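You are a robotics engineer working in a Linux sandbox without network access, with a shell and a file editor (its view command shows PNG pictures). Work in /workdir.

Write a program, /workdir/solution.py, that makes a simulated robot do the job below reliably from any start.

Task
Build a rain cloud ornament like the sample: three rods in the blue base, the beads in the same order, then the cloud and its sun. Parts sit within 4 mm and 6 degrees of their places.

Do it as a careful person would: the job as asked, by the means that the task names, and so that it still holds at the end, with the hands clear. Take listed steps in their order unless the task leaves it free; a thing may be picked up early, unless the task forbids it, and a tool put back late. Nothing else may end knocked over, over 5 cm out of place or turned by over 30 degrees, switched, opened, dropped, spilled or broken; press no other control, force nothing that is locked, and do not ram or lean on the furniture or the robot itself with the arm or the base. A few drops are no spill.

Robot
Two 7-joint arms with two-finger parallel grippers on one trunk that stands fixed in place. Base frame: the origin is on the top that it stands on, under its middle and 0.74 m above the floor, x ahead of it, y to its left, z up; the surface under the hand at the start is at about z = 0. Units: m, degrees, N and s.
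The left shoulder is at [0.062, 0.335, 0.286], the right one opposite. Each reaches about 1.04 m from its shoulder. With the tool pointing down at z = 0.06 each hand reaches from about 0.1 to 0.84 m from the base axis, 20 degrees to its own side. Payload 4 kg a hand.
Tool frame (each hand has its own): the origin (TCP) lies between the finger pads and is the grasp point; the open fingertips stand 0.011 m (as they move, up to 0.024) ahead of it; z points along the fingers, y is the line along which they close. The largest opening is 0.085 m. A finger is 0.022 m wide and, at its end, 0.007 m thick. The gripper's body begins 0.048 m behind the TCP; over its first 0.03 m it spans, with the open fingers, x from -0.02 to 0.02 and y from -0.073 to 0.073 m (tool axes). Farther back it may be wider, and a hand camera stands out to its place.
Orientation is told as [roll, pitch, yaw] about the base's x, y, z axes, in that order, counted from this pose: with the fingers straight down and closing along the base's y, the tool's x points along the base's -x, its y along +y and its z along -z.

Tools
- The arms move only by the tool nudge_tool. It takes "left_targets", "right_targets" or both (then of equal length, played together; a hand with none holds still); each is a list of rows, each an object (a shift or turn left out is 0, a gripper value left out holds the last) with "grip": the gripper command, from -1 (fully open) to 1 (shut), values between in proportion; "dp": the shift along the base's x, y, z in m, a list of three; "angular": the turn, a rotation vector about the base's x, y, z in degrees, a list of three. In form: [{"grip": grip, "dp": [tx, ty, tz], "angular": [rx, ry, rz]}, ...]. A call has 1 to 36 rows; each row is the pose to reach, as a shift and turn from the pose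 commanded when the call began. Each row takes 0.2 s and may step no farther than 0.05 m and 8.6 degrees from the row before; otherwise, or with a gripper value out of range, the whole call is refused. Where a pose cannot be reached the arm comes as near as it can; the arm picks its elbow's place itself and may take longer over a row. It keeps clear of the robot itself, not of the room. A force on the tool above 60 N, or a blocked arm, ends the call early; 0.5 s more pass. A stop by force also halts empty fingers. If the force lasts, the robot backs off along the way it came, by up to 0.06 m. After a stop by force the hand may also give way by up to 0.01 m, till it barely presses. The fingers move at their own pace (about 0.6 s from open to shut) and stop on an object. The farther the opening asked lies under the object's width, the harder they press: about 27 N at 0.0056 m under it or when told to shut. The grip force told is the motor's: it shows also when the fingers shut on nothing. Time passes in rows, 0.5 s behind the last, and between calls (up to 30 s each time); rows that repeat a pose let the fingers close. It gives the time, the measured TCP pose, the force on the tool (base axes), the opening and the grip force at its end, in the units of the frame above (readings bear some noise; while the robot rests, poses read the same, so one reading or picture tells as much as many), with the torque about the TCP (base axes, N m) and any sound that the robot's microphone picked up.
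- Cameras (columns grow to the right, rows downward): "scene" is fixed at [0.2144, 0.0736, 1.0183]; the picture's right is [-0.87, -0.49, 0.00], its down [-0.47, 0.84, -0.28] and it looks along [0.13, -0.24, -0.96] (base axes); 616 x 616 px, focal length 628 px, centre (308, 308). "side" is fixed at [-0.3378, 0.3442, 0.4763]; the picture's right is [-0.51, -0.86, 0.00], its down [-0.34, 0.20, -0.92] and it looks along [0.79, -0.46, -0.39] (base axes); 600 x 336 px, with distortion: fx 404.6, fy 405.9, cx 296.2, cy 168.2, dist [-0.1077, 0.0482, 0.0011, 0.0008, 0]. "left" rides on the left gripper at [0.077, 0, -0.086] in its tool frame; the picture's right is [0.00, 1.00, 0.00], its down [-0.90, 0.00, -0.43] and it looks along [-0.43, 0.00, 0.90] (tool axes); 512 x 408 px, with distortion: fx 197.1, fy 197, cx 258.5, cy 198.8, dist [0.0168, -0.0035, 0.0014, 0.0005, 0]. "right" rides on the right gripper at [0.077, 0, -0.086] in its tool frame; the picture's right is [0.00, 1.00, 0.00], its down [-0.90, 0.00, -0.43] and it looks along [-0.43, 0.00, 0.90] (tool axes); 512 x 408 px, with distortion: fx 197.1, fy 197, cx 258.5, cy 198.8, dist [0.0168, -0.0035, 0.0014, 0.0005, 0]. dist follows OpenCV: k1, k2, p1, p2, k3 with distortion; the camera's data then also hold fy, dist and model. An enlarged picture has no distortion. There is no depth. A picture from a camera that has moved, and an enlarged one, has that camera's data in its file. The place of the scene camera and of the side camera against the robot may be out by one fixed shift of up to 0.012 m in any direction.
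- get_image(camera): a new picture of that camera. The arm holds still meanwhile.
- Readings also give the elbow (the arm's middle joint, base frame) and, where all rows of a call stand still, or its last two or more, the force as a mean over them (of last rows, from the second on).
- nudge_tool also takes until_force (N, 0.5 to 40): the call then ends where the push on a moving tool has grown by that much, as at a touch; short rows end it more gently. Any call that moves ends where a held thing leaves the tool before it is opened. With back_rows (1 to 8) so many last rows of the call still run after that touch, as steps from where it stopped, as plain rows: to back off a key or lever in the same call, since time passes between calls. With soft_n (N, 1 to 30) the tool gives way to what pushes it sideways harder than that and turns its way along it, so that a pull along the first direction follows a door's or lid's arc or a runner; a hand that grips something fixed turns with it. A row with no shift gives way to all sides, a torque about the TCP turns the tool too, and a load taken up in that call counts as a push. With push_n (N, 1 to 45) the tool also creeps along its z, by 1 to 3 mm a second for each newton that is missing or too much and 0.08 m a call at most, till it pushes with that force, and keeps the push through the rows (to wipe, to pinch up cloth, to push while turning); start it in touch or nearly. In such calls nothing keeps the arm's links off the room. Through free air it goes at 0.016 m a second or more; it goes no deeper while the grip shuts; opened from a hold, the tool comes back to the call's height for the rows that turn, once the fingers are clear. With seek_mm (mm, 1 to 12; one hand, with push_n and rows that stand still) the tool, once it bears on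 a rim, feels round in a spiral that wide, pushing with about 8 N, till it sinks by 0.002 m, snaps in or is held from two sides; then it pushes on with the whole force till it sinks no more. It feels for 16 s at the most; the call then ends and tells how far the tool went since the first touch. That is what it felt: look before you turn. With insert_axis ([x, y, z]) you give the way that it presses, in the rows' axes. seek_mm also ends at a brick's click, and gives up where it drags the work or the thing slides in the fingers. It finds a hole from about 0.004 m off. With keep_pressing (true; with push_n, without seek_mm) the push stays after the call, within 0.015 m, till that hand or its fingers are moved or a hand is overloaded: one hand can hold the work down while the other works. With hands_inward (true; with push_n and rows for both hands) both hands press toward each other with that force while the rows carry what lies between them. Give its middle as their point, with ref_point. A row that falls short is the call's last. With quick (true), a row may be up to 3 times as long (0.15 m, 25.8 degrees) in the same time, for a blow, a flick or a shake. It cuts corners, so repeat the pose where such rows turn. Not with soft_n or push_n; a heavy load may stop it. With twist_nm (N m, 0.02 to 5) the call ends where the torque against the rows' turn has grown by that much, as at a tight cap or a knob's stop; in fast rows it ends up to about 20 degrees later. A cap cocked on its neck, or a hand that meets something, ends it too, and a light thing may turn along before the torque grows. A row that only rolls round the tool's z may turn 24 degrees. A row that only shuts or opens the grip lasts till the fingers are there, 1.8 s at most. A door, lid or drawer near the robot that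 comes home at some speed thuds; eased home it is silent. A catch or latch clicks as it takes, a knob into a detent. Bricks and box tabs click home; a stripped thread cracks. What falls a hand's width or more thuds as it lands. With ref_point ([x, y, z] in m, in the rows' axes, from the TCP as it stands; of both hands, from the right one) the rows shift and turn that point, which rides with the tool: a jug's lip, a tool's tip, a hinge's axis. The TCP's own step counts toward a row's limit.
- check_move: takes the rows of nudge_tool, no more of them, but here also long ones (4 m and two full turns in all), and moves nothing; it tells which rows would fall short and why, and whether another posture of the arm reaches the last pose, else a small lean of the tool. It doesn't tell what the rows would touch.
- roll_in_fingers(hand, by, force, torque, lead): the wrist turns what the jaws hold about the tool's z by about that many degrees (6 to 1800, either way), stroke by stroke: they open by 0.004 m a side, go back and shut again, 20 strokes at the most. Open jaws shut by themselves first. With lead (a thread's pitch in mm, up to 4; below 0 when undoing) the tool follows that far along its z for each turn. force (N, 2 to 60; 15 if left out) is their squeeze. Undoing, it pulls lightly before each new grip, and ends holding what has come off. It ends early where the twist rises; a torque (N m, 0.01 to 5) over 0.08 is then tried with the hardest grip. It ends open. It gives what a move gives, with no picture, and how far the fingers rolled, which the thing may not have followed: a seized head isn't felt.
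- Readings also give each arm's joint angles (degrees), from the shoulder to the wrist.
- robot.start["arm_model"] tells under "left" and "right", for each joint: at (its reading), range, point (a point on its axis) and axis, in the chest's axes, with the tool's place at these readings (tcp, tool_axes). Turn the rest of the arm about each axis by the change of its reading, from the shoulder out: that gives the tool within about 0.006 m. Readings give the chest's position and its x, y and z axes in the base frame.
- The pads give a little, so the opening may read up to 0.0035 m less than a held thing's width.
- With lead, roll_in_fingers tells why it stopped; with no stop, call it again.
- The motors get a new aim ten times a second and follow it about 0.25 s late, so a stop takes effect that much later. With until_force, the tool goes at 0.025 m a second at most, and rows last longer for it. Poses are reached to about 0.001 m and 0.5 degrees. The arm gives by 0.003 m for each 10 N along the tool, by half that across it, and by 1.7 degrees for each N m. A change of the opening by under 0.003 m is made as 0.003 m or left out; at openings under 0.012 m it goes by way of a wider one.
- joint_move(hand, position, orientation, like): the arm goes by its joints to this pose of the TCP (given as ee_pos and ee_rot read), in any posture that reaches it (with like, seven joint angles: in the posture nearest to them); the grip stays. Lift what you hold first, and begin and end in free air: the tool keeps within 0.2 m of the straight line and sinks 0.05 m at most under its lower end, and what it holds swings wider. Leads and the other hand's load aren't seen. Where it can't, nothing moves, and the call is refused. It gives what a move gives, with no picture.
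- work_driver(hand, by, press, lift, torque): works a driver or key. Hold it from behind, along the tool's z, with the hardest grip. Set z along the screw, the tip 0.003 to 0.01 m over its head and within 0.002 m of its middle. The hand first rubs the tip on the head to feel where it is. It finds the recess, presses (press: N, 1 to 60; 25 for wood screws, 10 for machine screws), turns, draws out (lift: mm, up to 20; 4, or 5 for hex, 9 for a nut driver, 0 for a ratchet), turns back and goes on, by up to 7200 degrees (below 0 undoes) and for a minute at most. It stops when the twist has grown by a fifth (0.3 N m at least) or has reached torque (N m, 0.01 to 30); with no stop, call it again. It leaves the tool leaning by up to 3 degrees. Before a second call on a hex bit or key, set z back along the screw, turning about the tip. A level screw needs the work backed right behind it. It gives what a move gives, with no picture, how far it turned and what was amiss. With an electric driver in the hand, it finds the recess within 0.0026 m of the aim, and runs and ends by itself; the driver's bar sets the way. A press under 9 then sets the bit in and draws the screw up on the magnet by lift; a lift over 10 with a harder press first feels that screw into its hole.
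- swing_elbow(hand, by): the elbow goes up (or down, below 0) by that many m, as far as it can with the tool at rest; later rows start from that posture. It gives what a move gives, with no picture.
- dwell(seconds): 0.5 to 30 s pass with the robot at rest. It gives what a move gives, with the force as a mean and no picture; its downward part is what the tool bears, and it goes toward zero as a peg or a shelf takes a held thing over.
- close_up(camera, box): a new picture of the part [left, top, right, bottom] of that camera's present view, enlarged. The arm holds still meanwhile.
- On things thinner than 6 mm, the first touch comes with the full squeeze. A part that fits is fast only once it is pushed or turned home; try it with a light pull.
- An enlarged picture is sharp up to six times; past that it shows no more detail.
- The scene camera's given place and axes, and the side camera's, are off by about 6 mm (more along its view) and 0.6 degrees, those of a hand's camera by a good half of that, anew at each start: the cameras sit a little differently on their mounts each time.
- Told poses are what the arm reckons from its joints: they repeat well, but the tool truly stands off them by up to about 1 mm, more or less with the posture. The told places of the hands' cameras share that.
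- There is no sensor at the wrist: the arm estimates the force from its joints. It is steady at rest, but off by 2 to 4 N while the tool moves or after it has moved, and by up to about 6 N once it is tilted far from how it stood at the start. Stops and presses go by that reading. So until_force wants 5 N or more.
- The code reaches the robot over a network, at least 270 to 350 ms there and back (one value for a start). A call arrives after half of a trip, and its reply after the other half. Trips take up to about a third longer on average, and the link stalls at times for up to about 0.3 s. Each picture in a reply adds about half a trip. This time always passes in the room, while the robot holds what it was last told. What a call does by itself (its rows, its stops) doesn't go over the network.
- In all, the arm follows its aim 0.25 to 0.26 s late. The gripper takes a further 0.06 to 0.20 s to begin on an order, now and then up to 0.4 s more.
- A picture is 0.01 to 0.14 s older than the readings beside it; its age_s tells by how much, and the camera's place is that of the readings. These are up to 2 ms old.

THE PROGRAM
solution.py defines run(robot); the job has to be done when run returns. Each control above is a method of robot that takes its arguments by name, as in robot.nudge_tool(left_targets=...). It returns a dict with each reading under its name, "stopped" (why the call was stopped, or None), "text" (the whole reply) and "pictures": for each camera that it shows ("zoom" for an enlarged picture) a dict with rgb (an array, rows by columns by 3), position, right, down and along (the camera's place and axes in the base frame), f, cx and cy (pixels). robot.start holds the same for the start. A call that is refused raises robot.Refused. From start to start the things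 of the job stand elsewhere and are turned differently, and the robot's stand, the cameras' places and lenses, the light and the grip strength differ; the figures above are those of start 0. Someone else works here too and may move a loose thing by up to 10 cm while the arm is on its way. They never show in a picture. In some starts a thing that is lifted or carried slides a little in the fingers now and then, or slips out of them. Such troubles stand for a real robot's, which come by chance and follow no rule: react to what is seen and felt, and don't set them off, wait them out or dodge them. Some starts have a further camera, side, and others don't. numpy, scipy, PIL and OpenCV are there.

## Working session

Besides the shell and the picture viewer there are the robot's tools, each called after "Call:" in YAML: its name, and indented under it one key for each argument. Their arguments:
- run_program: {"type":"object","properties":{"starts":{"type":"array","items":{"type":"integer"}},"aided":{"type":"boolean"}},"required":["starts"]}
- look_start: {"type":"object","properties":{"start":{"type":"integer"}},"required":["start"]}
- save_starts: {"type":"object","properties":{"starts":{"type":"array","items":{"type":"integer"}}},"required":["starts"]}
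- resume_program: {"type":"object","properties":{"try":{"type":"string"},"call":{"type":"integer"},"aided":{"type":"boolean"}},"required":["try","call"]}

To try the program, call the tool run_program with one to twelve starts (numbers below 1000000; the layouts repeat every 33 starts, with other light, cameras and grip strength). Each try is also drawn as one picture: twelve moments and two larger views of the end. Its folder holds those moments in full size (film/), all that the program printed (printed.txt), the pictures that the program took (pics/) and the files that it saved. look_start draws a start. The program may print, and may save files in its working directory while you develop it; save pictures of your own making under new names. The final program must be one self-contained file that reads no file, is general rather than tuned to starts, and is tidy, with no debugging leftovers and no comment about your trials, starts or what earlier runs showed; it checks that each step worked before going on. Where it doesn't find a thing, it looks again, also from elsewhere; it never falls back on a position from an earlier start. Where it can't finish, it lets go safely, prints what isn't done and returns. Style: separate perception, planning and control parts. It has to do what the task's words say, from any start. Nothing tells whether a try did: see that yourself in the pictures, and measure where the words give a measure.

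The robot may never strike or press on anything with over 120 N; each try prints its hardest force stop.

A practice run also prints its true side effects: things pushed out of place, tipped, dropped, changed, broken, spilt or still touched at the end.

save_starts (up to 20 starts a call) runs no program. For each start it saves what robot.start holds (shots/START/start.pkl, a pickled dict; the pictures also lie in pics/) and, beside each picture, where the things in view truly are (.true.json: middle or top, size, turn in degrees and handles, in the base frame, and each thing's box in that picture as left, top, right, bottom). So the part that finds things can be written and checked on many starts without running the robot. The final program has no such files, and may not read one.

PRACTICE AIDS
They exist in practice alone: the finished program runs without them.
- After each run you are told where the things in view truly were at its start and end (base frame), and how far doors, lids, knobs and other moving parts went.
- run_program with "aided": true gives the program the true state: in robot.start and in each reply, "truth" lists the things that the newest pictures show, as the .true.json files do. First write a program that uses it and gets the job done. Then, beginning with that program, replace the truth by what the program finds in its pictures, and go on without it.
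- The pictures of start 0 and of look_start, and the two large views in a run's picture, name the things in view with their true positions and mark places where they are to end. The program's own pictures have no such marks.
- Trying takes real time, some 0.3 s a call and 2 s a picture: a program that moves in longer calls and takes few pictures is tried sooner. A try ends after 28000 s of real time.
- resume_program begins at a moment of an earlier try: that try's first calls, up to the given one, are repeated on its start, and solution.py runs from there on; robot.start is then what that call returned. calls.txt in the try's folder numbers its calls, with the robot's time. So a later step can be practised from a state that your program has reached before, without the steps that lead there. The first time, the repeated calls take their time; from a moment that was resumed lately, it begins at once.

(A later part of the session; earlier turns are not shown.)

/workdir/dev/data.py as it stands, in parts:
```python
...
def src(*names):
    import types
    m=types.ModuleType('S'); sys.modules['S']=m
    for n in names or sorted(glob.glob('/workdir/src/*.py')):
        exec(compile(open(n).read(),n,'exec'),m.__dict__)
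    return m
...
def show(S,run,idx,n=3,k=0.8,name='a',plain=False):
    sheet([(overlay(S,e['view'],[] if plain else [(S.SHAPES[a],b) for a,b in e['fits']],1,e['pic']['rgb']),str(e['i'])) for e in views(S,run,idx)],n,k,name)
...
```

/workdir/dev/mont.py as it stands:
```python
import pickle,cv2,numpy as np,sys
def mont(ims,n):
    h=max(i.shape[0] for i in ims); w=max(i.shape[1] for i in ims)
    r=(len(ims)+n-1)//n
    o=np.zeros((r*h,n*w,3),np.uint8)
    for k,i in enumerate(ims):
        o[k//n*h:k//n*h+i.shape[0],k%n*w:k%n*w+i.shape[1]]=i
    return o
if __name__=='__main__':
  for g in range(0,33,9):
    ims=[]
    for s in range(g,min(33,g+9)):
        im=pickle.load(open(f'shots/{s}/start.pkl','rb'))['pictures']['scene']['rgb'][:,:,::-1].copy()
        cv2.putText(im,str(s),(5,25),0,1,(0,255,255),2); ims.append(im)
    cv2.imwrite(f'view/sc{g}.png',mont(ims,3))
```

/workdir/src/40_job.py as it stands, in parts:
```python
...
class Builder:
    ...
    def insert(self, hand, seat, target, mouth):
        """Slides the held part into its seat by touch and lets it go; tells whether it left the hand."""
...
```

```bash
cd /workdir && cat src/00_head.py; cat src/12_scene.py
```

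```text
"""Builds the rain cloud ornament after its sample: rods, beads, cloud and sun."""
import contextlib
import copy
import itertools
from collections import Counter
from dataclasses import dataclass

import cv2
import numpy as np
from scipy import ndimage
from scipy.spatial.transform import Rotation

# ======================================================================================
# Geometry and the shapes of the parts (metres, degrees; a pose is a 4 x 4 matrix)
# ======================================================================================

MM = 0.001
UP = np.array([0.0, 0.0, 1.0])


def shift(x=0.0, y=0.0, z=0.0):
    pose = np.eye(4)
    pose[:3, 3] = x, y, z
    return pose


def turn(x=0.0, y=0.0, z=0.0):
    """The pose turned by this rotation vector."""
    pose = np.eye(4)
    pose[:3, :3] = cv2.Rodrigues(np.radians([x, y, z]).astype(float))[0]
    return pose


def place(pose, points):
    """Points of a frame, told in the frame in which its pose is given."""
    return np.asarray(points, float) @ pose[:3, :3].T + pose[:3, 3]


def inverse(pose):
    return np.linalg.inv(pose)


def length(vectors):
    return np.linalg.norm(vectors, axis=-1)


def unit(vectors):
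    return vectors / np.maximum(length(vectors), 1e-12)[..., None]


def bearing(vector):
    return np.degrees(np.arctan2(vector[1], vector[0]))


def angle_between(a, b):
    return np.degrees(np.arccos(np.clip(unit(a) @ unit(b), -1, 1)))


def turn_between(start, end):
    """The rotation vector, in the outer frame, that leads from one pose to the other."""
    return Rotation.from_matrix(end[:3, :3] @ start[:3, :3].T).as_rotvec(degrees=True)


def raised(pose, height):
    return shift(z=height) @ pose


def swung(pose, point, spin):
    """A pose turned about a point by a rotation vector, both told in the outer frame."""
    return shift(*point) @ turn(*spin) @ shift(*-point) @ pose


def straight_line(start, end, step=0.04, turn_step=7.5):
    """Evenly spaced poses after start, up to and including end."""
    way, spin = end[:3, 3] - start[:3, 3], turn_between(start, end)
    count = int(max(length(way) / step, length(spin) / turn_step)) + 1
    return [shift(*(way * part)) @ swung(start, start[:3, 3], spin * part) for part in np.arange(1, count + 1) / count]


TOOL_DOWN = turn(y=180)
MOUNT = shift(0.0768, 0, -0.0864) @ turn(y=-25.48) @ turn(z=90)  # a hand's camera in its tool frame

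# Every part's frame has its origin in the middle of its foot, z up and x along its length.
# The lettered front of the base looks along -y, and the cloud's slot is at its +x end.
BASE_SIZE = np.array([150, 72, 30]) * MM
HOLES = np.array([[-42, 0, 30], [0, 0, 30], [42, 0, 30]]) * MM
HOLE_DEPTH = 24 * MM
ROD_LENGTH = 132 * MM
BEAD_HEIGHT = 27 * MM
BEAD_BELLY = 9 * MM
POCKET_DEPTH = 16 * MM
SLOT = np.array([41.9, 0, 36.1]) * MM
SLOT_DEPTH = 14 * MM
ROD_TOP = BASE_SIZE[2] - HOLE_DEPTH + ROD_LENGTH
CLOUD_SEAT = shift(z=ROD_TOP - POCKET_DEPTH)
SUN_IN_CLOUD = shift(*SLOT) @ shift(z=-SLOT_DEPTH)
BASE_IN_SAMPLE = shift(z=40 * MM)
RODS_IN_HOLDER = [shift(x * MM, 50 * MM, 10 * MM) for x in (-55, -10, 35)]
SUN_IN_HOLDER = shift(55 * MM, 5 * MM, 10 * MM)


def bead_seat(rod, level):
    return shift(*HOLES[rod]) @ shift(z=level * BEAD_HEIGHT)


# How each part can rest on a flat surface, with its middle over the origin.
RESTS = {
    "bead": [shift(), shift(z=10.4 * MM) @ turn(y=111) @ shift(z=-12.5 * MM)],
    "cloud": [shift()] + [shift(z=7.4 * MM) @ turn(x=face) @ shift(z=-29 * MM) for face in (90, -90)],
    "rod": [shift(z=3 * MM) @ turn(y=90) @ shift(z=-ROD_LENGTH / 2)],
    "sun": [shift(z=3 * MM) @ turn(x=90) @ shift(z=-39 * MM), shift()],
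}
# A bead may also stay on its belly, and a sun on its rim or leaning on something with its head or either side.
ODD_RESTS = {
    "bead": [shift(z=12 * MM) @ turn(y=97) @ shift(z=-12.5 * MM)],
    "sun": [shift(z=height * MM) @ tilt @ shift(z=-39 * MM) for height, tilt in (
        (19, turn(y=71)), (22, turn(x=50)), (10, turn(y=30) @ turn(x=90)), (10, turn(y=-30) @ turn(x=90)))],
}

# Rounded boxes that enclose each kind of thing: middle, half sizes, rounding (mm).
SOLIDS = {
    "base": [((0, 0, 15), (75, 36, 15), 0)],
    "rod": [((0, 0, 66), (0, 0, 63), 3)],
    "bead": [((0, 0, 12.5), (0, 0, 3.5), 12.5)],
    "cloud": [((0, 0, 18), (72.5, 7.5, 18), 0), ((-29, 0, 45), (22, 7.5, 13), 0), ((6, 0, 41), (18, 7.5, 10), 0)],
    "sun": [((0, 0, 39), (19, 3, 19), 0), ((0, 0, 10), (7, 3, 10), 0)],
    "holder": [((0, 0, 12.5), (85, 65, 12.5), 0), ((-10, 50, 20), (65, 12.5, 20), 0)],
    "board": [((0, 0, 6), (75, 75, 6), 0)] + [((x, y, 14), (0, 0, 4), 2.5)
                                              for x in (-48, 0, 48) for y in (-48, 0, 48)],
    "sample": [((0, 0, 20), (90, 50, 20), 0), ((0, 0, 55), (75, 36, 15), 2), ((0, 0, 157), (70, 10, 85), 6)],
}


@dataclass(eq=False)
class Thing:
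    kind: str
    pose: np.ndarray
    colour: str = ""
    seat: np.ndarray = None  # its pose in the base's frame, once it is part of the ornament

    @property
    def middle(self):
        return place(self.pose, np.array(SOLIDS[self.kind][0][0]) * MM)

    @property
    def lean(self):
        return angle_between(self.pose[:3, 2], UP)

    def __str__(self):
        return f"{self.colour} {self.kind}".strip()


class Setback(Exception):
    """A step did not work out; the scene has to be looked at afresh."""


def colours(tones):
    """Which of these tones are blue, teal, warm (like wood), yellow (brass and sun) or plain grey."""
    red, green, blue = np.moveaxis(tones, -1, 0)
    cool = np.maximum(green, blue) - red > 0.27
    return {"blue": cool & (blue - green > 0.1), "teal": cool & (blue - green <= 0.1),
            "warm": red - blue > 0.19, "yellow": green - blue - 1.5 * np.abs(red - green) > 0.19,
            "grey": ~cool & (red - blue < 0.1) & (red < np.log(245))}


def colour_cast(views, known):
    """The tint of the grey table, as the commonest near-grey tint at known points of it."""
    tones = np.vstack([view.tones(known[None])[0, view.frames(known)] + view.camera.cast for view in views])
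    tints = tones - tones[:, 1:2]
    warmth = tints[:, 0] - tints[:, 2]
    cast = np.zeros(3)
    for window in (0.35, 0.2, 0.12, 0.08, 0.06):
        cast = np.median(tints[np.abs(warmth - (cast[0] - cast[2])) < window], axis=0)
    return cast


CELL = 4 * MM
PLAN = np.dstack(np.meshgrid(np.arange(-0.6, 1.0, CELL), np.arange(-1.0, 0.9, CELL), 0.0))


def plan_share(views, colour, height):
    """For each cell of the table plan at a height, the share of its views that see this colour."""
    votes, seen = np.zeros((2, *PLAN.shape[:2]), np.float32)
    for view in views:
        framed = view.frames(PLAN + height * UP, 1)
        votes += framed & colours(view.tones(PLAN + height * UP))[colour]
        seen += framed
    return votes / np.maximum(seen, 1)


def open_table(view, known):
    """Points that span the grey area in a view that joins known points of the table with no edge between."""
    tones = cv2.GaussianBlur(np.log(view.rgb + 8), (0, 0), 1.2) - view.camera.cast
    steps = cv2.morphologyEx(tones, cv2.MORPH_GRADIENT, np.ones((5, 5))).max(axis=2)
    even = steps < max(0.06, 2.5 * np.median(steps))
    grey = colours(cv2.blur(tones, (7, 7)))["grey"]
    regions = np.float32(ndimage.label(ndimage.binary_erosion(even & grey, iterations=4))[0])
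    seeds = np.bincount(np.int32(sample_at(regions, view.project(known[None]))[0]))
    table = np.isin(sample_at(regions, view.project(PLAN)), np.flatnonzero(seeds[1:] > 20) + 1)
    margin = 0.035
    core = ndimage.distance_transform_edt(table) * CELL > margin
    if not core.any():
        return np.empty((0, 2))
    return (cv2.convexHull(np.float32(PLAN[core][:, :2])) + circle(0, 0, margin + 2 * CELL, 24)).reshape(-1, 2)


def outline(points):
    """The sides of the convex area around points, each as its normal and distance."""
    corners = cv2.approxPolyDP(cv2.convexHull(np.float32(points)), 0.004, True)[:, 0]
    normals = unit(np.roll(corners, -1, axis=0) - corners)[:, ::-1] * [1, -1]
    return np.c_[normals, (normals * corners).sum(axis=1)]


def peaks(scores, floor, spacing):
    """The cells of the local maxima above a floor, best first."""
    cells = np.argwhere((scores > floor) & (scores >= ndimage.maximum_filter(scores, 2 * spacing + 1)))
    kept = []
    for cell in sorted(map(tuple, cells), key=lambda cell: -scores[cell]):
        if all(np.abs(np.subtract(cell, other)).max() > spacing for other in kept):
            kept.append(cell)
    return kept


def patches(share, half_sizes):
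    """The likeliest poses on the table of a rectangle that stands out in a plan of one colour."""
    span = int(length(np.array(half_sizes)) / CELL) + 5
    offsets = np.dstack(np.meshgrid(*[np.arange(-span, span + 1) * CELL] * 2))
    yaws, scores = np.arange(0, 180, 7.5), []
    for yaw in yaws:
        beyond = (np.abs(offsets @ turn(z=yaw)[:2, :2]) - half_sizes).max(axis=2)
        inside, around = beyond <= 0, (beyond > CELL) & (beyond < 4 * CELL)
        scores.append(cv2.filter2D(share, -1, inside / inside.sum() - around / around.sum()))
    best = np.argmax(scores, axis=0)
    return [shift(*PLAN[cell]) @ turn(z=yaws[best[cell]]) for cell in peaks(np.max(scores, axis=0), 0.2, 6)[:30]]


def bead_colour(pose, views):
    """The colour that most of a bead's flanks show."""
    votes = {"white": 0.0, "blue": 0.0, "teal": 0.0}
    middle = place(pose, (0, 0, 13 * MM))
    for view in views:
        ring = middle + circle(0, 0, 6 * MM, 16) @ view.pose[:3, :2].T
        seen = colours(view.tones(ring[None])[0])
        seen["white"] = ~seen["blue"] & ~seen["teal"]
        for colour in votes:
            votes[colour] += (seen[colour] & view.shows(ring)).sum()
    return max(votes, key=votes.get)


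def lettered_side(pose, views):
    """-1 or 1 for the long side of a base that bears the lettering; 0 where the views don't tell."""
    evidence = 0.0
    for side, view in itertools.product((-1, 1), views):
        face = place(pose, (grid((50, 5), 1, np.eye(3)[::2]) + (0, side * 36, 15)) * MM)
        squareness = side * unit(view.pose[:3, 3] - face.mean(axis=0)) @ pose[:3, 1]
        if squareness > 0.25 and view.shows(face).all():
            red = view.tones(face[None])[0, :, 0]
            low, high = np.percentile(red, (15, 85))
            evidence += side * squareness * np.clip((high - low - 0.4) / 0.15, -1, 1)
    return int(np.sign(evidence)) if abs(evidence) > 0.2 else 0


def locate_bead(centre, floor, views, reach, step):
    """The best match of a bead near a point, be it upright, upside down or on its side."""
    upright = shift(centre[0], centre[1], floor)
    standing, lying = Freedom((50, 50, 1), (1, 1, 0.1)), Freedom((50, 50, 1), (4, 4, 20))
    ways = [([upright], standing, 0.04), ([upright @ shift(z=BEAD_HEIGHT) @ turn(x=180)], standing, -0.04)]
    ways += [([upright @ turn(z=yaw) @ rest for yaw in range(0, 360, 10)], lying, 0)
             for rest in RESTS["bead"][1:] + ODD_RESTS["bead"]]
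    matches = [(locate(SHAPES["bead"], guesses, views, freedom, reach, step), odds) for guesses, freedom, odds in ways]
    return max(matches, key=lambda pair: pair[0].quality + pair[1])[0]


def locate_fallen(kind, spot, view):
    """The best match of a part that rests in any way, or leans on something, in front of a spot."""
    reach, step, yaws = {"rod": (66, 3, range(0, 180, 4)), "cloud": (65, 5, range(0, 360, 10)),
                         "sun": (24, 1.5, range(0, 360, 8))}[kind]
    toward = (view.pose[:3, 3] - spot) * (1, 1, 0) / (view.pose[2, 3] - spot[2])
    matches = []
    for rest in RESTS[kind] + ODD_RESTS.get(kind, []):
        foot = shift(*(spot + toward * Thing(kind, rest).middle[2]))
        match = locate(SHAPES[kind], [foot @ turn(z=yaw) @ rest for yaw in yaws], [view], FALLEN, reach * MM, step * MM)
        core = thing_balls(kind, match.pose)[:, :3]
        fitting = view.frames(core) if kind == "cloud" else colours(view.tones(core[None]))["yellow"]
        match.quality *= min(1.2 if kind == "sun" else 1, 2.5 * fitting.mean())
        matches.append(match)
    return max(matches, key=lambda match: match.quality)


def pin_down(kind, pose, views):
    """The exact match of a fallen part, from a rough pose and close views from two places."""
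    def turned(axis, angles):
        return [swung(pose, Thing(kind, pose).middle, angle * axis) for angle in angles]

    shape, sight = SHAPES[kind], unit(Thing(kind, pose).middle - views[0].pose[:3, 3])
    guesses = turned(pose[:3, 1], range(0, 360, 5)) if kind == "sun" else turned(UP, np.arange(-15, 16, 1.5))
    pose = locate(shape, guesses, views[:1], FALLEN, 0.024, 1.2 * MM, views[0].tool[:3, :2].T).pose
    along = pose[:3, 0 if kind == "cloud" else 2]
    across = pose[:3, 0] if kind == "sun" else unit(np.cross(sight, along))
    pose = locate(shape, turned(across, range(-28, 29, 4)), views, FALLEN,
                  (0.04, 0.05 * (kind == "rod")), 1.2 * MM, np.array([sight, along])).pose
    return max((refine(shape, guess, views, FALLEN, (5 * depth * sight + 1.5 * slide * along) * MM, 1.5 * MM)
                for guess in turned(across, (-4, 0, 4)) for depth in (-1, 0, 1) for slide in (-1, 0, 1)),
               key=lambda match: match.quality)


def crosswise(load):
    """Whether a load is a rod held across the fingers, where the camera can't see it swing."""
    return load.kind == "rod" and abs(load.pose[2, 2]) < 0.75


def locate_held(load, views, sag):
    """The match, in the tool frame, of a held thing that may have turned, and slid down by sag or more."""
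    shape, slide, aside, swing, tips = {"bead": ("bead", 8, 5, 15, (-8, 0, 8)), "cloud": ("cloud", 12, 5, 10, (0,)),
                                        "rod": ("rod ends", 10, 0.3, 0.2 if crosswise(load) else 9, (0,)),
                                        "sun": ("sun", 12, 5, 10, (0,))}[load.kind]
    tool = views[-1].tool
    for view in views:
        view.tool = tool  # the load rides with the camera; only the background differs
    downhill = turn(y=bearing(-tool[2, [2, 0]]))
    pivot = tool @ shift(*(load.middle + (0, 0, 0.012)) / 2) @ downhill
    guesses = [pivot @ turn(tip, angle) @ shift(z=sag + slide * 0.6 * MM) @ inverse(pivot) @ tool @ load.pose
               for angle in np.linspace(-swing, swing, 27 // len(tips)) for tip in tips]
    squareness = 0.5 + max(tips) / 2
    freedom = Freedom((aside, 1, 20), (squareness, swing / 3, squareness), pivot)
    match = locate(SHAPES[shape], guesses, views, freedom, (aside * MM, slide * MM), 0.7 * MM, pivot[:3, [0, 2]].T)
    if load.kind == "bead" and match.quality < 0.7:  # it can also roll between the pads
        guesses = [swung(match.pose, pivot[:3, 3], spin) for spin in grid(8, 8, pivot[:3, :2].T)]
        match = max(match, locate(SHAPES[shape], guesses, views, freedom, 3 * MM, 0.7 * MM, pivot[:3, :3].T),
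                    key=lambda found: found.quality)
    match.pose = inverse(tool) @ match.pose
    return match


SUPPORTS = ("board", "holder", "base")


class Scene:
    """What is known of the table: its things, the robot's fixed parts and the room's outline."""

    # Colour, height and half sizes (mm) by which each large thing shows in the table plan.
    PATCHES = {"sample": ("blue", 60, (75, 36)), "base": ("blue", 22, (75, 36)), "holder": ("warm", 18, (85, 65)),
               "board": ("warm", 9, (75, 75)), "cloud": ("warm", 42, (62, 6))}
    COUNTS = {"sample": 1, "base": 1, "holder": 1, "board": 1, "cloud": 1, "sun": 1, "rod": 3, "bead": 9}

    def __init__(self, fixed, open_points):
        self.fixed, self.things, self.open_points = fixed, [], open_points

    def all(self, *kinds):
        return [thing for thing in self.things if thing.kind in kinds]

    def one(self, kind):
        return next(iter(self.all(kind)), None)

    def loose(self, kind, colour=None):
        return [thing for thing in self.all(kind) if thing.seat is None and colour in (None, thing.colour)]

    def near(self, point, kinds, distance):
        """The things of some kinds, but for fitted parts, within a distance of a point; nearest first."""
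        gaps = {thing: Room(thing_solids([thing]), NO_WALLS).gaps(point[None, None], 0.0)[0]
                for thing in self.all(*kinds) if thing.seat is None}
        return [thing for thing in sorted(gaps, key=gaps.get) if gaps[thing] < distance]

    def forget(self, thing):
        """Drops a thing, and what rests on it, from what is known."""
        riders = [part for part in self.all("bead", "rod", "sun") if part.seat is None
                  and thing in self.near(part.pose[:3, 3], SUPPORTS, 0.01)]
        self.things = [other for other in self.things if other is not thing and other not in riders]

    def add(self, thing):
        """Takes in a thing. Beads that were placed without knowing that it may bear them are dropped."""
        self.things.append(thing)
        for bead in self.loose("bead"):
            if thing in self.near(bead.middle, SUPPORTS, 0.012):
                self.forget(bead)
        self.update(thing, thing.pose)
        self.widen(place(thing.pose, SHAPES[thing.kind].edges[::5, 0])[:, :2])

    def update(self, thing, pose):
        """Moves a thing, and the parts fitted to it."""
        thing.pose = pose
        if thing.lean > 45 and thing.kind != "bead":
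            self._settle(thing)
        for part in self.fitted() if thing.kind == "base" else ():
            part.pose = pose @ part.seat

    def _settle(self, thing):
        """Levels a lying thing that is close to its floor all over, and keeps it from sinking in."""
        def heights():
            balls = thing_balls(thing.kind, thing.pose)
            return balls[:, 2] - balls[:, 3] - self.floor(balls[:, :3])

        if np.abs(heights()).max() < 5 * MM:
            along, normal = thing.pose[:3, 2], thing.pose[:3, 1]
            top = UP - along * along[2] if thing.kind == "rod" else normal * np.sign(normal[2])
            thing.pose = swung(thing.pose, thing.middle, np.degrees(np.cross(top, UP)))
            thing.pose = raised(thing.pose, -heights().min())
        thing.pose = raised(thing.pose, np.clip(-heights().min(), 0, 4 * MM))

    def widen(self, points):
        self.open_points = cv2.convexHull(np.float32(np.r_[self.open_points, points]))[:, 0]

    def map_table(self, views):
        """Widens the open area by what these views show of the table."""
        for view in views * 2:
            self.widen(open_table(view, self.table_points()))

    def table_points(self):
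        return PLAN[::3, ::3][self.on_table(PLAN[::3, ::3], -0.04)]

    def room(self, without=(), extra=(), leeway=0.0):
        """Walls are taken to rise wherever the open table ends, except at the robot's own back."""
        walls = outline(self.open_points)
        walls[:, 2] += leeway + 0.15 * (walls[:, 0] < -0.5)
        solids = thing_solids([thing for thing in self.things if thing not in without])
        return Room(self.fixed + solids + list(extra), walls)

    def floor(self, points):
        """The height of what a loose thing would rest on at each point."""
        height = np.zeros(np.shape(points)[:-1])
        for pose, half, rounding in thing_solids(self.all(*SUPPORTS)):
            if not rounding:
                over = (np.abs(place(inverse(pose), points))[..., :2] < half[:2]).all(axis=-1)
                height = np.maximum(height, over * (pose[2, 3] + half[2]))
        return height

    def on_table(self, points, margin):
        sides = outline(self.open_points)
        return (points[..., :2] @ sides[:, :2].T < sides[:, 2] + margin).all(axis=-1)

    def in_sight(self, point, view, without=()):
        """Whether a point is in a view with nothing known in front of it."""
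        sight = np.linspace(point, view.pose[:3, 3], 80)[None]
        return view.shows(point[None])[0] and self.room(without, leeway=1).gaps(sight, 0.0)[0] > 2 * MM

    def round_spots(self, views):
        """The middles of whatever looks like a bead and is nothing known, likeliest first."""
        cells = np.dstack(np.meshgrid(*[np.arange(PLAN[0, 0, k], PLAN[-1, -1, k], CELL / 2) for k in (0, 1)], 0.0))
        cells[..., 2] = self.floor(cells) + 12 * MM
        on_table, roundness = self.on_table(cells, 0.15), np.zeros(cells.shape[:2])
        for view in views:
            framed = view.frames(cells) & on_table
            roundness[framed] = np.maximum(roundness[framed], ball_scores(view, cells[framed], 12.4 * MM))
        spots = [cells[cell] for cell in peaks(roundness, 0.42, 4)[:60]]
        return [spot for spot in spots if any(self.in_sight(spot, view) for view in views)]

    def large_spots(self, kind, views):
        """Rough matches for a large thing that stands on the table, best first."""
        colour, height, half_sizes = self.PATCHES[kind]
        spots = [patch for patch in patches(plan_share(views, colour, height * MM), np.multiply(half_sizes, MM))
                 if not self.near(patch[:3, 3], self.PATCHES, 5 * MM)
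                 and any(self.in_sight(place(patch, (0, 0, height * MM)), view, self.fitted()) for view in views)]
        matches = [locate(SHAPES[kind], [spot @ turn(z=flip + yaw) for flip in (0, 180) for yaw in range(-9, 10, 3)],
                          views, RESTING, 0.021, 3 * MM) for spot in spots[:5]]
        return best_first(match for match in matches if not self.near(match.pose[:3, 3], self.PATCHES, 5 * MM))

    def fallen_spots(self, kind, views):
        """Rough matches, best first, for a fallen part: it is sought where edges of nothing known gather."""
        cells, matches = PLAN + (self.floor(PLAN)[..., None] + 6 * MM) * UP, []
        for view in (view.without_edges(self.things) for view in views):
            marks = view.crests * np.minimum(view.contrast / 12, 1) ** 2
            if kind != "cloud":
                marks *= ndimage.binary_dilation(colours(np.log(view.rgb + 8) - view.camera.cast)["yellow"])
            density = sample_at(cv2.GaussianBlur(marks, (0, 0), 14), view.project(cells)) * self.on_table(cells, 0.0)
            spots = [cells[cell] for cell in peaks(density, 0.008, 9) if self.in_sight(cells[cell], view)]
            matches += [locate_fallen(kind, spot, view) for spot in spots[:3]]
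        return best_first(match for match in matches if not self.near(Thing(kind, match.pose).middle, ["sample"], MM))

    def fitted(self):
        return [thing for thing in self.things if thing.seat is not None]


def ball_scores(view, centres, radius):
    """How well the outline of a ball at each centre lies on the edges of a view."""
    if not len(centres):
        return np.zeros(0)
    sight = unit(centres - view.pose[:3, 3])
    down = unit(np.cross(sight, view.pose[:3, 0]))
    right = np.cross(down, sight)
    field, scores = view.spread_edges(1.7), np.zeros(len(centres))
    for x, y in circle(0, 0, 1, 14):
        pixels = np.clip(np.rint(view.project(centres + radius * (x * right + y * down))), 0, view.size - 1).astype(int)
        scores += field[pixels[:, 1], pixels[:, 0]] @ (x * x - y * y, 2 * x * y)
    return scores / 14


def calibrate(view):
    """Sets a camera's seat on its hand from a view of the open fingers; tells whether that worked."""
    camera = view.pose
    view.screens = view.screens[:0]
    guesses = [shift(*(camera[:3, 2] * depth)) @ view.tool for depth in np.arange(-14, 15, 2) * MM]
    match = locate(SHAPES["fingers"], guesses, [view], Freedom((5, 5, 7), (0.5, 0.5, 0.5), camera),
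                   0.012, 0.8 * MM, camera[:3, :2].T)
    if match.quality > 0.6:
        view.camera.mount = inverse(match.pose) @ camera
    return match.quality > 0.6
```

```bash
cd /workdir && python -c "
import sys; sys.path.insert(0,'dev')
from data import *
S=src()
show(S,'033_start229',[359,368,370,371,377,380,383,419,430],3,0.9)
"
```

```text
(no output)
```

View /workdir/view/a.png

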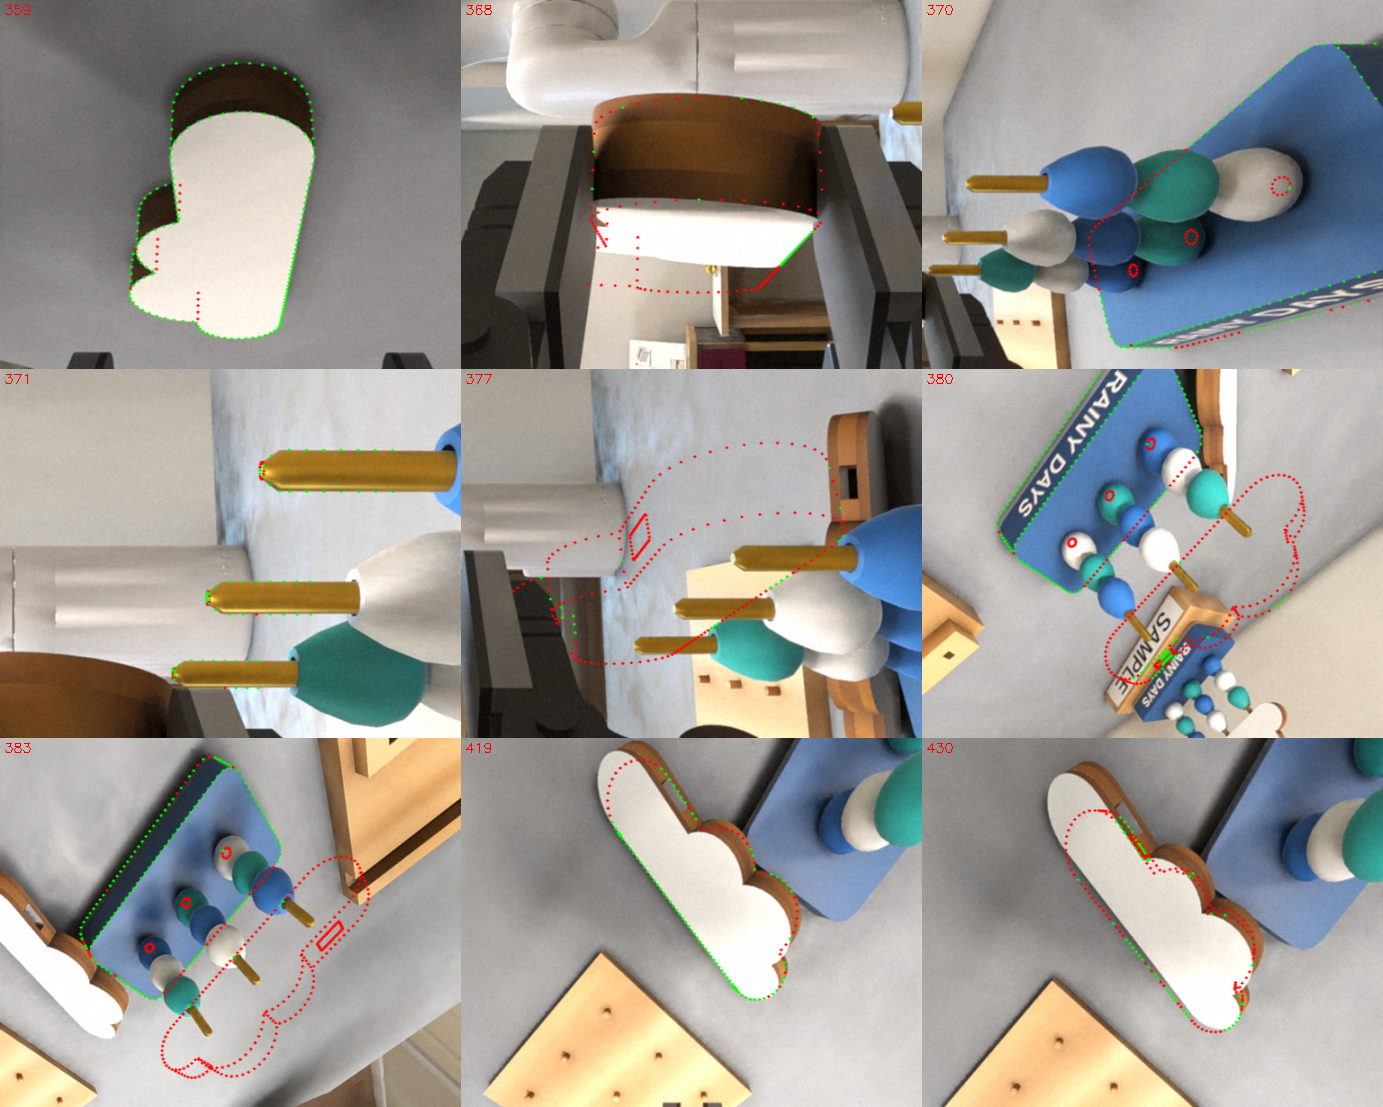

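```bash
cd /workdir && cat src/10_fit.py; cat src/30_control.py
```

```text
# ======================================================================================
# Perception
# ======================================================================================


@dataclass
class Camera:
    """What has been learnt about a hand's camera: its seat on the hand and its colour cast."""
    mount: np.ndarray
    cast: np.ndarray


def sample_at(image, pixels):
    """The image's values at pixels (rows x columns x 2); zero outside it."""
    pixels = np.clip(pixels, -9, 9999).astype(np.float32)
    return cv2.remap(image, pixels, None, cv2.INTER_LINEAR, borderMode=cv2.BORDER_CONSTANT)


def in_the_open(eye, points, balls):
    """Which points have none of the balls (x, y, z, radius) between them and an eye."""
    rays, middles = points - eye, balls[:, :3] - eye
    along = unit(rays) @ middles.T
    hit = length(middles) ** 2 - along ** 2 < balls[:, 3] ** 2
    return ~(hit & (along > 0) & (along < length(rays)[:, None])).any(axis=1)


class View:
    """An enlarged picture from a hand's camera, with its edges and colours worked out."""

    def __init__(self, picture, camera, opening, tcp):
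        told = np.eye(4)
        told[:3] = np.transpose([picture[key] for key in ("right", "down", "along", "position")])
        told[:3, :3] = Rotation.from_matrix(told[:3, :3]).as_matrix()
        self.tool, self.camera = told @ inverse(MOUNT), camera
        self.tool[:3, 3] = tcp
        self.focal, self.centre = picture["f"], np.array([picture["cx"], picture["cy"]]) - 0.5
        self.rgb = cv2.GaussianBlur(np.float32(picture["rgb"]), (0, 0), 0.9)
        self.size = np.array(self.rgb.shape[1::-1])
        self.screens = finger_balls(opening)  # what hides things from this view, in the tool frame
        self._find_edges(self.rgb)

    def _find_edges(self, image):
        """Keeps each pixel's contrast and the direction across it, the latter at twice its angle."""
        dx, dy = (cv2.Sobel(image, -1, *order, scale=1 / 8) for order in ((1, 0), (0, 1)))
        xx, yy, xy = (dx * dx).mean(axis=2), (dy * dy).mean(axis=2), (dx * dy).mean(axis=2)
        self.contrast = np.sqrt(xx + yy)
        noise = 2 * np.median(self.contrast) + 0.5
        self.grain = np.dstack([xx - yy, 2 * xy]) / (xx + yy + noise ** 2)[..., None]
        angle = np.arctan2(2 * xy, xx - yy) / 2
        across, pixels = np.dstack([np.cos(angle), np.sin(angle)]), np.dstack(np.indices(angle.shape)[::-1])
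        beside = np.maximum(sample_at(self.contrast, pixels + across), sample_at(self.contrast, pixels - across))
        self.crests = (self.contrast >= beside) & (self.contrast > noise)
        self._spread = None, None

    def spread_edges(self, blur):
        """The directions of the edges, spread over about so many pixels."""
        blur = 1.3 ** round(np.log(max(blur, 1)) / np.log(1.3))
        if self._spread[0] != blur:
            field = cv2.GaussianBlur(self.grain * self.crests[..., None], (0, 0), blur) * np.float32(2.5 * blur)
            self._spread = blur, field / np.maximum(length(field), 1)[..., None]
        return self._spread[1]

    @property
    def pose(self):
        return self.tool @ self.camera.mount

    def project(self, points):
        local = place(inverse(self.pose), points)
        return self.centre + self.focal * local[..., :2] / np.maximum(local[..., 2:], 1e-4)

    def scale(self, point):
        """Pixels per metre at a point."""
        return self.focal / max(place(inverse(self.pose), point)[2], 0.02)

    def frames(self, points, margin=4):
        pixels = self.project(points)
        return ((pixels > margin) & (pixels < self.size - 1 - margin)).all(axis=-1)

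    def shows(self, points):
        """Which points are in the picture and not hidden."""
        eye = self.camera.mount[:3, 3]
        return self.frames(points) & in_the_open(eye, place(inverse(self.tool), points), self.screens)

    def past(self, things):
        """The same view, with these things also hiding what is behind them."""
        view = copy.copy(self)
        for thing in things:
            balls = thing_balls(thing.kind, inverse(self.tool) @ thing.pose)
            near = self.frames(place(self.tool, balls[:, :3]), -0.02 * self.scale(thing.middle))
            view.screens = np.r_[view.screens, balls[near]]
        return view

    def without_edges(self, things):
        """The same view, with the edges of these things left out of its coarse searches."""
        kept = np.uint8(self.crests)
        for thing in things:
            for pixel in self.project(place(thing.pose, visible_edges(SHAPES[thing.kind], thing.pose, self)[0])):
                cv2.circle(kept, np.int32(np.rint(pixel)), int(3 * MM * self.scale(thing.middle)) + 1, 0, -1)
        view = copy.copy(self)
        view.crests, view._spread = kept > 0, (None, None)
        return view

    def by_tint(self):
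        """The same view with the edges of its yellowness, which brass has but not its gleam and shadow."""
        tones = np.log(self.rgb + 8) - np.float32(self.camera.cast)
        view = copy.copy(self)
        view._find_edges(200 * np.clip(tones[..., :2] - tones[..., 2:], 0, 0.8))
        return view

    def tones(self, points):
        """Logarithms of red, green and blue at points (rows x columns x 3), free of colour cast."""
        return np.log(sample_at(self.rgb, self.project(points)) + 8) - self.camera.cast


def visible_edges(shape, pose, view):
    """The points and directions of the edges that a view shows of a shape at a pose."""
    points, directions, one, other = shape.edges.transpose(1, 0, 2)
    sight = unit(place(inverse(pose), view.pose[:3, 3]) - points)
    facing = np.array([(one * sight).sum(axis=1), (other * sight).sum(axis=1)])
    outline = (facing.max(axis=0) > 0) & (facing.min(axis=0) <= 0)
    seen = np.flatnonzero(outline | shape.creases & (facing.min(axis=0) > 0.1))
    seen = seen[view.shows(place(pose, points[seen]))]
    corners, first, second = shape.walls.transpose(1, 0, 2)
    normals = np.cross(first, second)
    offsets = points[seen, None] - corners
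    reach = -(offsets * normals).sum(axis=2) / (sight[seen] @ normals.T + 1e-15)
    hits = offsets + reach[..., None] * sight[seen, None]
    within = [np.abs((hits * side).sum(axis=2) / length(side) ** 2 - 0.5) < 0.5 for side in (first, second)]
    seen = seen[~((reach > 0.5 * MM) & within[0] & within[1]).any(axis=1)]
    return points[seen], directions[seen]


def drawn(view, pose, points, directions):
    """Edges as a view pictures them: pixels, normals, and the normals at twice their angle."""
    pixels = view.project(place(pose, points))
    along = unit(view.project(place(pose, points + directions * 1e-4)) - pixels)
    x, y = -along[:, 1], along[:, 0]
    return pixels, np.c_[x, y], np.c_[x * x - y * y, 2 * x * y]


def nearest_edges(view, pixels, normals, doubled, reach):
    """How far along each normal the picture has a matching edge, and how clear that is (0 to 1)."""
    steps = np.arange(-np.ceil(reach) - 1, np.ceil(reach) + 2)
    line = pixels[:, None] + steps[:, None] * normals[:, None]
    contrast = sample_at(view.contrast, line)
    clear = np.clip((sample_at(view.grain, line) * doubled[:, None]).sum(axis=2) * 2 - 0.7, 0, 1)[:, 1:-1]
    before, here, after = contrast[:, :-2], contrast[:, 1:-1], contrast[:, 2:]
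    clear *= (here >= before) & (here > after)
    offsets = steps[1:-1] + np.clip(0.5 * (after - before) / np.maximum(2 * here - before - after, 1e-6), -1, 1)
    best = np.arange(len(pixels)), (clear * here ** 0.4 * np.exp(-1.5 * (offsets / reach) ** 2)).argmax(axis=1)
    return offsets[best], clear[best]


@dataclass
class Match:
    """A fitted pose, the share of the shape's edges that were found there, and how many were sought."""
    pose: np.ndarray
    quality: float = 0.0
    count: int = 0


def best_first(matches):
    """The matches that are worth a closer look."""
    return sorted((match for match in matches if match.quality > 0.42), key=lambda match: -match.quality)


@dataclass
class Freedom:
    """How far a pose is likely to be off: shifts (mm) and turns (degrees) in the axes of a frame."""
    shifts: tuple
    turns: tuple
    frame: np.ndarray = None  # without one, the base's axes at the middle of the shape


RESTING = Freedom((50, 50, 1), (0.2, 0.2, 20))
FALLEN = Freedom((50, 50, 15), (12, 12, 20))


def best_offset(shape, pose, views, offsets, step):
    """The score of the shift, among offsets about step apart, at which a shape's edges fit best."""
    scores, count = np.zeros(len(offsets)), 0
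    for view in views:
        points, directions = visible_edges(shape, pose, view)
        if len(points):
            sparse = slice(None, None, len(points) // 150 + 1)
            doubled = drawn(view, pose, points[sparse], directions[sparse])[2]
            field = view.spread_edges(0.7 * step * view.scale(pose[:3, 3]))
            found = sample_at(field, view.project(place(pose, points[sparse]) + offsets[:, None]))
            scores += (found * doubled).sum(axis=2).mean(axis=1) * len(points)
            count += len(points)
    return scores.max() / (count + 10), offsets[scores.argmax()]


def refine(shape, guess, views, freedom, offset=(0, 0, 0), slack=2 * MM):
    """Draws a shape, from a guess shifted by offset, onto the edges within slack of it."""
    frame = shift(*place(guess, shape.edges[:, 0].mean(axis=0))) if freedom.frame is None else freedom.frame
    spread = np.r_[np.multiply(freedom.shifts, MM), freedom.turns]
    change = np.r_[offset @ frame[:3, :3], 0, 0, 0] / spread
    local = inverse(frame) @ guess

    def posed(amounts):
        return frame @ shift(*(amounts * spread)[:3]) @ turn(*(amounts * spread)[3:]) @ local

    for narrowing in (1, 1, 0.7, 0.5, 0.3, 0.15, 0, 0):
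        pose, nudged = posed(change), [posed(change + nudge) for nudge in np.eye(6) * 1e-4]
        stiffness, pull, found = np.eye(6), -change, []
        for view in views:
            points, directions = visible_edges(shape, pose, view)
            if not len(points):
                continue
            scale = view.scale(place(pose, points.mean(axis=0)))
            reach = 1.5 + scale * (0.2 * MM + slack * narrowing)
            pixels, normals, doubled = drawn(view, pose, points, directions)
            misses, clear = nearest_edges(view, pixels, normals, doubled, reach)
            slopes = ((view.project([place(p, points) for p in nudged]) - pixels) * normals).sum(axis=2) / 1e-4
            weights = clear / (1 + (2.5 * misses / reach) ** 2) * min(1, 80 / len(points)) * (2 / reach)
            stiffness, pull = stiffness + (slopes * weights) @ slopes.T, pull + slopes @ (weights * misses)
            found += list(clear * np.exp(-(misses / reach * 1.3) ** 4))
        change = change + np.linalg.solve(stiffness, pull)
    return Match(posed(change), np.sum(found) / (len(found) + 5), len(found))


def grid(reach, step, axes=np.eye(3)[:2]):
    """Offsets about step apart along some axes, out to reach (one value, or one for each axis)."""
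    spans = [np.arange(-round(r / step), round(r / step) + 1) * step for r in np.broadcast_to(reach, len(axes))]
    return np.array(list(itertools.product(*spans))) @ axes


def locate(shape, guesses, views, freedom, reach, step, axes=np.eye(3)[:2]):
    """The best match of a shape within reach of any of the guessed poses."""
    offsets = grid(reach, step, axes)
    tries = sorted(((*best_offset(shape, guess, views, offsets, step), guess) for guess in guesses),
                   key=lambda attempt: -attempt[0])
    return max((refine(shape, guess, views, freedom, offset, step) for _, offset, guess in tries[:4]),
               key=lambda match: match.quality)


# ======================================================================================
# Control
# ======================================================================================


class Hand:
    """One arm with its gripper and camera: sends the orders and keeps the newest readings."""

    def __init__(self, robot, name):
        self.robot, self.name = robot, name
        self.arm = Arm(robot.start["arm_model"][name], np.array(robot.start["chest position"]))
        self.camera = Camera(MOUNT, np.zeros(3))
        self.lens = robot.get_image(camera=name)["pictures"][name]
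        self.load = None  # the thing that is held, with its pose in the tool frame
        self.misses = []  # tool poses of the picks that have failed
        self._read(robot.start)
        self.aim = self.pose

    def _read(self, reply):
        self.pose = shift(*reply[f"{self.name}_ee_pos"])
        self.pose[:3, :3] = (Rotation.from_euler("xyz", reply[f"{self.name}_ee_rot"], degrees=True).as_matrix()
                             @ TOOL_DOWN[:3, :3])
        self.joints = np.array(reply[f"{self.name}_joint angles"])
        self.opening = reply[f"{self.name}_grip_width"]
        self.stopped = reply["stopped"]

    def follow(self, poses, opening=None, **options):
        """Plays poses as rows; tells whether they all ran without a stop."""
        for first in range(0, len(poses), 36):
            batch = poses[first:first + 36]
            rows = [{"dp": (pose[:3, 3] - self.aim[:3, 3]).tolist(), "angular": turn_between(self.aim, pose).tolist()}
                    for pose in batch]
            if opening is not None:
                rows[0]["grip"] = float(np.clip(1 - 2 * opening / WIDE_OPEN, -1, 1))
            try:
                self._read(self.robot.nudge_tool(**{f"{self.name}_targets": rows}, **options))
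            except self.robot.Refused:
                return False
            if self.stopped or length(self.pose[:3, 3] - batch[-1][:3, 3]) > 6 * MM:
                self.aim = self.pose
                return False
            self.aim = batch[-1]
        return True

    def move(self, pose, step=0.025, **options):
        return self.follow(straight_line(self.aim, pose, step), **options)

    def feel(self, pose, step, force=7):
        """Moves slowly and stops at a touch; tells whether it got there without one."""
        return self.move(pose, step, until_force=force)

    def grip(self, opening):
        self.follow([self.aim], opening)

    def holding(self):
        """Whether the fingers are still kept apart by their load."""
        return self.opening > {"bead": 17, "cloud": 11}.get(self.load.kind, 3) * MM

    def posture(self):
        """The joint angles for the present pose with the elbow set upright."""
        joints = self.arm.joints(self.aim)[0]
        joints[6] += 360 * round((self.joints[4] + self.joints[6] - joints[4] - joints[6]) / 360)
        return joints

    def set_posture(self, joints):
        pose = self.arm.chain(joints)[2][0]
        angles = Rotation.from_matrix((pose @ TOOL_DOWN)[:3, :3]).as_euler("xyz", degrees=True)
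        try:
            self._read(self.robot.joint_move(hand=self.name, position=pose[:3, 3].tolist(),
                                             orientation=angles.tolist(), like=joints.tolist()))
        except self.robot.Refused:
            count = int(np.abs(joints - self.posture()).max() / 5) + 2
            poses = [self.aim, *self.arm.chain(np.linspace(self.posture(), joints, count)[1:])[2]]
            return self.follow([row for pair in zip(poses, poses[1:]) for row in straight_line(*pair)])
        self.aim = self.pose if self.stopped else pose
        return not self.stopped

    def travel(self, start, end):
        """Goes from one posture to another, in legs over which the tool stays near the straight line."""
        for legs in itertools.count(int(np.abs(end - start).max() / 160) + 1):
            points = self.arm.chain(np.linspace(start, end, 2 * legs + 1))[2][:, :3, 3]
            bulges = points[1::2] - (points[:-1:2] + points[2::2]) / 2
            if length(bulges).max() < 0.12 and bulges[:, 2].min() > -0.03:
                return all(self.set_posture(joints) for joints in np.linspace(start, end, legs + 1)[1:])

    def view(self, box):
        """A view of a part of the camera's picture. Later moves count from the pose that it tells."""
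        picture = self.robot.close_up(camera=self.name, box=[int(edge) for edge in box])["pictures"]["zoom"]
        view = View(picture, self.camera, self.opening, self.pose[:3, 3])
        note(hand=self.name, tcp=self.pose[:3, 3], opening=self.opening, mount=self.camera.mount, cast=self.camera.cast)  # DEV
        self.aim = view.tool
        return view

    def view_of(self, points, margin):
        """A view enlarged to just hold some points and a margin around them."""
        local = place(inverse(self.pose @ self.camera.mount), np.reshape(points, (-1, 3)))
        scales = self.lens["f"] / np.maximum(local[:, 2:], 0.03)
        size = np.array(self.lens["rgb"].shape[1::-1])
        pixels = np.clip(local[:, :2] * scales + (self.lens["cx"], self.lens["cy"]), 0, size)
        low, high = (pixels - margin * scales).min(axis=0), (pixels + margin * scales).max(axis=0)
        half = np.clip(((high - low) / size).max(), 1 / 6, 1) * size / 2
        middle = np.clip((low + high) / 2, half, size - half)
        return self.view([*(middle - half), *(middle + half)])

    def view_of_load(self):
        return self.view_of(outline_points(self.load.kind, self.pose @ self.load.pose), 0.012)

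    def would_see(self, poses, points):
        """For each tool pose, the share of the points that the camera would see past fingers and load."""
        balls = np.r_[finger_balls(self.opening), thing_balls(self.load.kind, self.load.pose)]
        field = 0.46 * np.array(self.lens["rgb"].shape[1::-1]) / self.lens["f"]
        shares = []
        for pose in poses:
            local = place(inverse(pose @ self.camera.mount), points)
            framed = (np.abs(local[:, :2]) < field * local[:, 2:]).all(axis=1)
            shares.append((framed & in_the_open(self.camera.mount[:3, 3], place(inverse(pose), points), balls)).mean())
        return np.array(shares)

    def panorama(self):
        """Two overlapping views of all that the camera sees beyond the fingers."""
        height, width = self.lens["rgb"].shape[:2]
        return [self.view([left * width, 0, (left + 0.53) * width, 0.53 * height]) for left in (0, 0.47)]


class Arms:
    """Moves either hand through the scene, the other arm making way."""

    TRAVEL_GAP = 0.025
    NARROW_GAP = 0.01

    def __init__(self, hands, scene):
        self.hands, self.scene = hands, scene
        self.still = None

    @contextlib.contextmanager
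    def keeping_still(self, hand):
        """Meanwhile this hand doesn't make way, and the other has to work around it."""
        self.still = hand
        try:
            yield
        finally:
            self.still = None

    def other(self, hand):
        return self.hands[1 - self.hands.index(hand)]

    def room(self, hand, without=(), leeway=0.0, other_posture=None):
        """What a hand has to keep clear of. The other arm counts if it is given a posture or is kept still."""
        other = self.other(hand)
        solids = column_solids(other.arm)
        if other is self.still or other_posture is not None:
            solids += arm_solids(other.arm, other.joints if other_posture is None else other_posture, other.load)
        return self.scene.room(without, solids, leeway)

    def space(self, hand, **options):
        balls = hand_balls(hand.opening)
        if hand.load:
            balls = np.vstack([balls, thing_balls(hand.load.kind, hand.load.pose)])
        return Space(hand.arm, balls, self.room(hand, **options))

    def draw_in(self, hand):
        """Brings a hand from where it starts up and toward its own shoulder, which no wall can bar."""
        outward = (hand.aim[:3, 3] - hand.arm.shoulder) * (1, 1, 0)
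        above = raised(hand.aim, 0.04)
        high = shift(*(unit(outward) * min(0, 0.36 - length(outward)))) @ raised(hand.aim, 0.44 - hand.aim[2, 3])
        hand.follow(straight_line(hand.aim, above) + straight_line(above, high), WIDE_OPEN)
        hand.set_posture(np.clip(hand.posture(), Arm.LOW, Arm.HIGH))
        hand.travel(hand.posture(), np.r_[hand.posture()[0], high_posture(hand.arm, 0)[1:]])

    def make_way(self, idle, postures, outward=False):
        """Parks the idle arm clear of postures of the other, unless it is clear already; or else turned outward."""
        beside = Room([solid for joints in postures for solid in arm_solids(self.other(idle).arm, joints)], NO_WALLS)
        space = self.space(idle)
        if idle is self.still or beside.gaps(*space.body(idle.joints))[0] > 0.09 and not outward:
            return
        parks = np.array([high_posture(idle.arm, inward, *form) for inward in range(-105, 1 if outward else 120, 15)
                          for form in ((-5, 80), (-8, 118), (-8, 50, 28))])
        parks = np.r_[[idle.joints], parks[space.gaps(parks) > 0.015]]
        points, radii = space.body(parks)
        clearances = [beside.gaps(points[:, :count], radii[:count]) for count in (len(space.balls), None)]
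        costs = 0.1 * effort(parks, idle.joints) - np.minimum(clearances, 0.25).mean(axis=0)
        costs[0] += 1 if outward else -0.02
        for index in itertools.takewhile(bool, np.argsort(costs)[:4]):
            way = self._route(idle, parks[index], self.TRAVEL_GAP)
            if way:
                self._travel(idle, way)
                return

    def _route(self, hand, joints, gap):
        way = Route(self.space(hand, other_posture=self.other(hand).joints), hand.posture(), joints, gap).find()
        if not way: note('NO WAY', hand.name, hand.posture(), joints)  # DEV
        return way

    def _travel(self, hand, way):
        """Goes along waypoints. From something unseen that stops it, the hand backs off and keeps away."""
        for start, end in zip(way, way[1:]):
            if not hand.travel(start, end):
                if hand.stopped and (not hand.load or hand.holding()):
                    here, ahead = hand.arm.chain([hand.posture(), 0.95 * hand.posture() + 0.05 * end])[2][:, :3, 3]
                    spot = here + 0.1 * unit(ahead - here)
                    self.scene.fixed.append(capsule(spot, spot + 0.15 * UP, 0.01))
                    hand.travel(hand.posture(), start)
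                return False
        return True

    def go(self, hand, joints):
        """Goes to a posture; if need be, with the other arm turned away and by a narrower way."""
        for outward, gap in ((False, self.TRAVEL_GAP), (True, self.TRAVEL_GAP), (False, self.NARROW_GAP)):
            self.make_way(self.other(hand), np.linspace(hand.posture(), joints, 6)[1:], outward)
            way = self._route(hand, joints, gap) if np.abs(hand.joints - joints).max() > 1 else [joints]
            if way:
                break
        if not way or not self._travel(hand, way):
            raise Setback(f"the {hand.name} arm did not get through")

    def go_to(self, hand, pose):
        """Goes to a tool pose: in a straight line if it is close by."""
        if length(pose[:3, 3] - hand.aim[:3, 3]) > 0.02 or length(turn_between(hand.aim, pose)) > 8:
            self.go(hand, hand.arm.joints(pose)[0])
        elif not hand.move(pose):
            raise Setback(f"the {hand.name} hand was stopped")

    def withdraw(self, hand, height=0.2):
        """Lifts a hand straight up, as far toward a height as it is free to go."""
        space = self.space(hand, leeway=1, other_posture=self.other(hand).joints)
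        poses = straight_line(hand.aim, raised(hand.aim, max(height - hand.aim[2, 3], 0.0)), 0.02)
        joints = hand.arm.joints(poses)
        gaps = space.all_gaps(joints)
        free = (hand.arm.slack(joints) > -3) & (gaps >= np.minimum(gaps[:, :1], 0.01) - MM).all(axis=0)
        hand.follow(poses[:np.append(free, False).argmin()])
```

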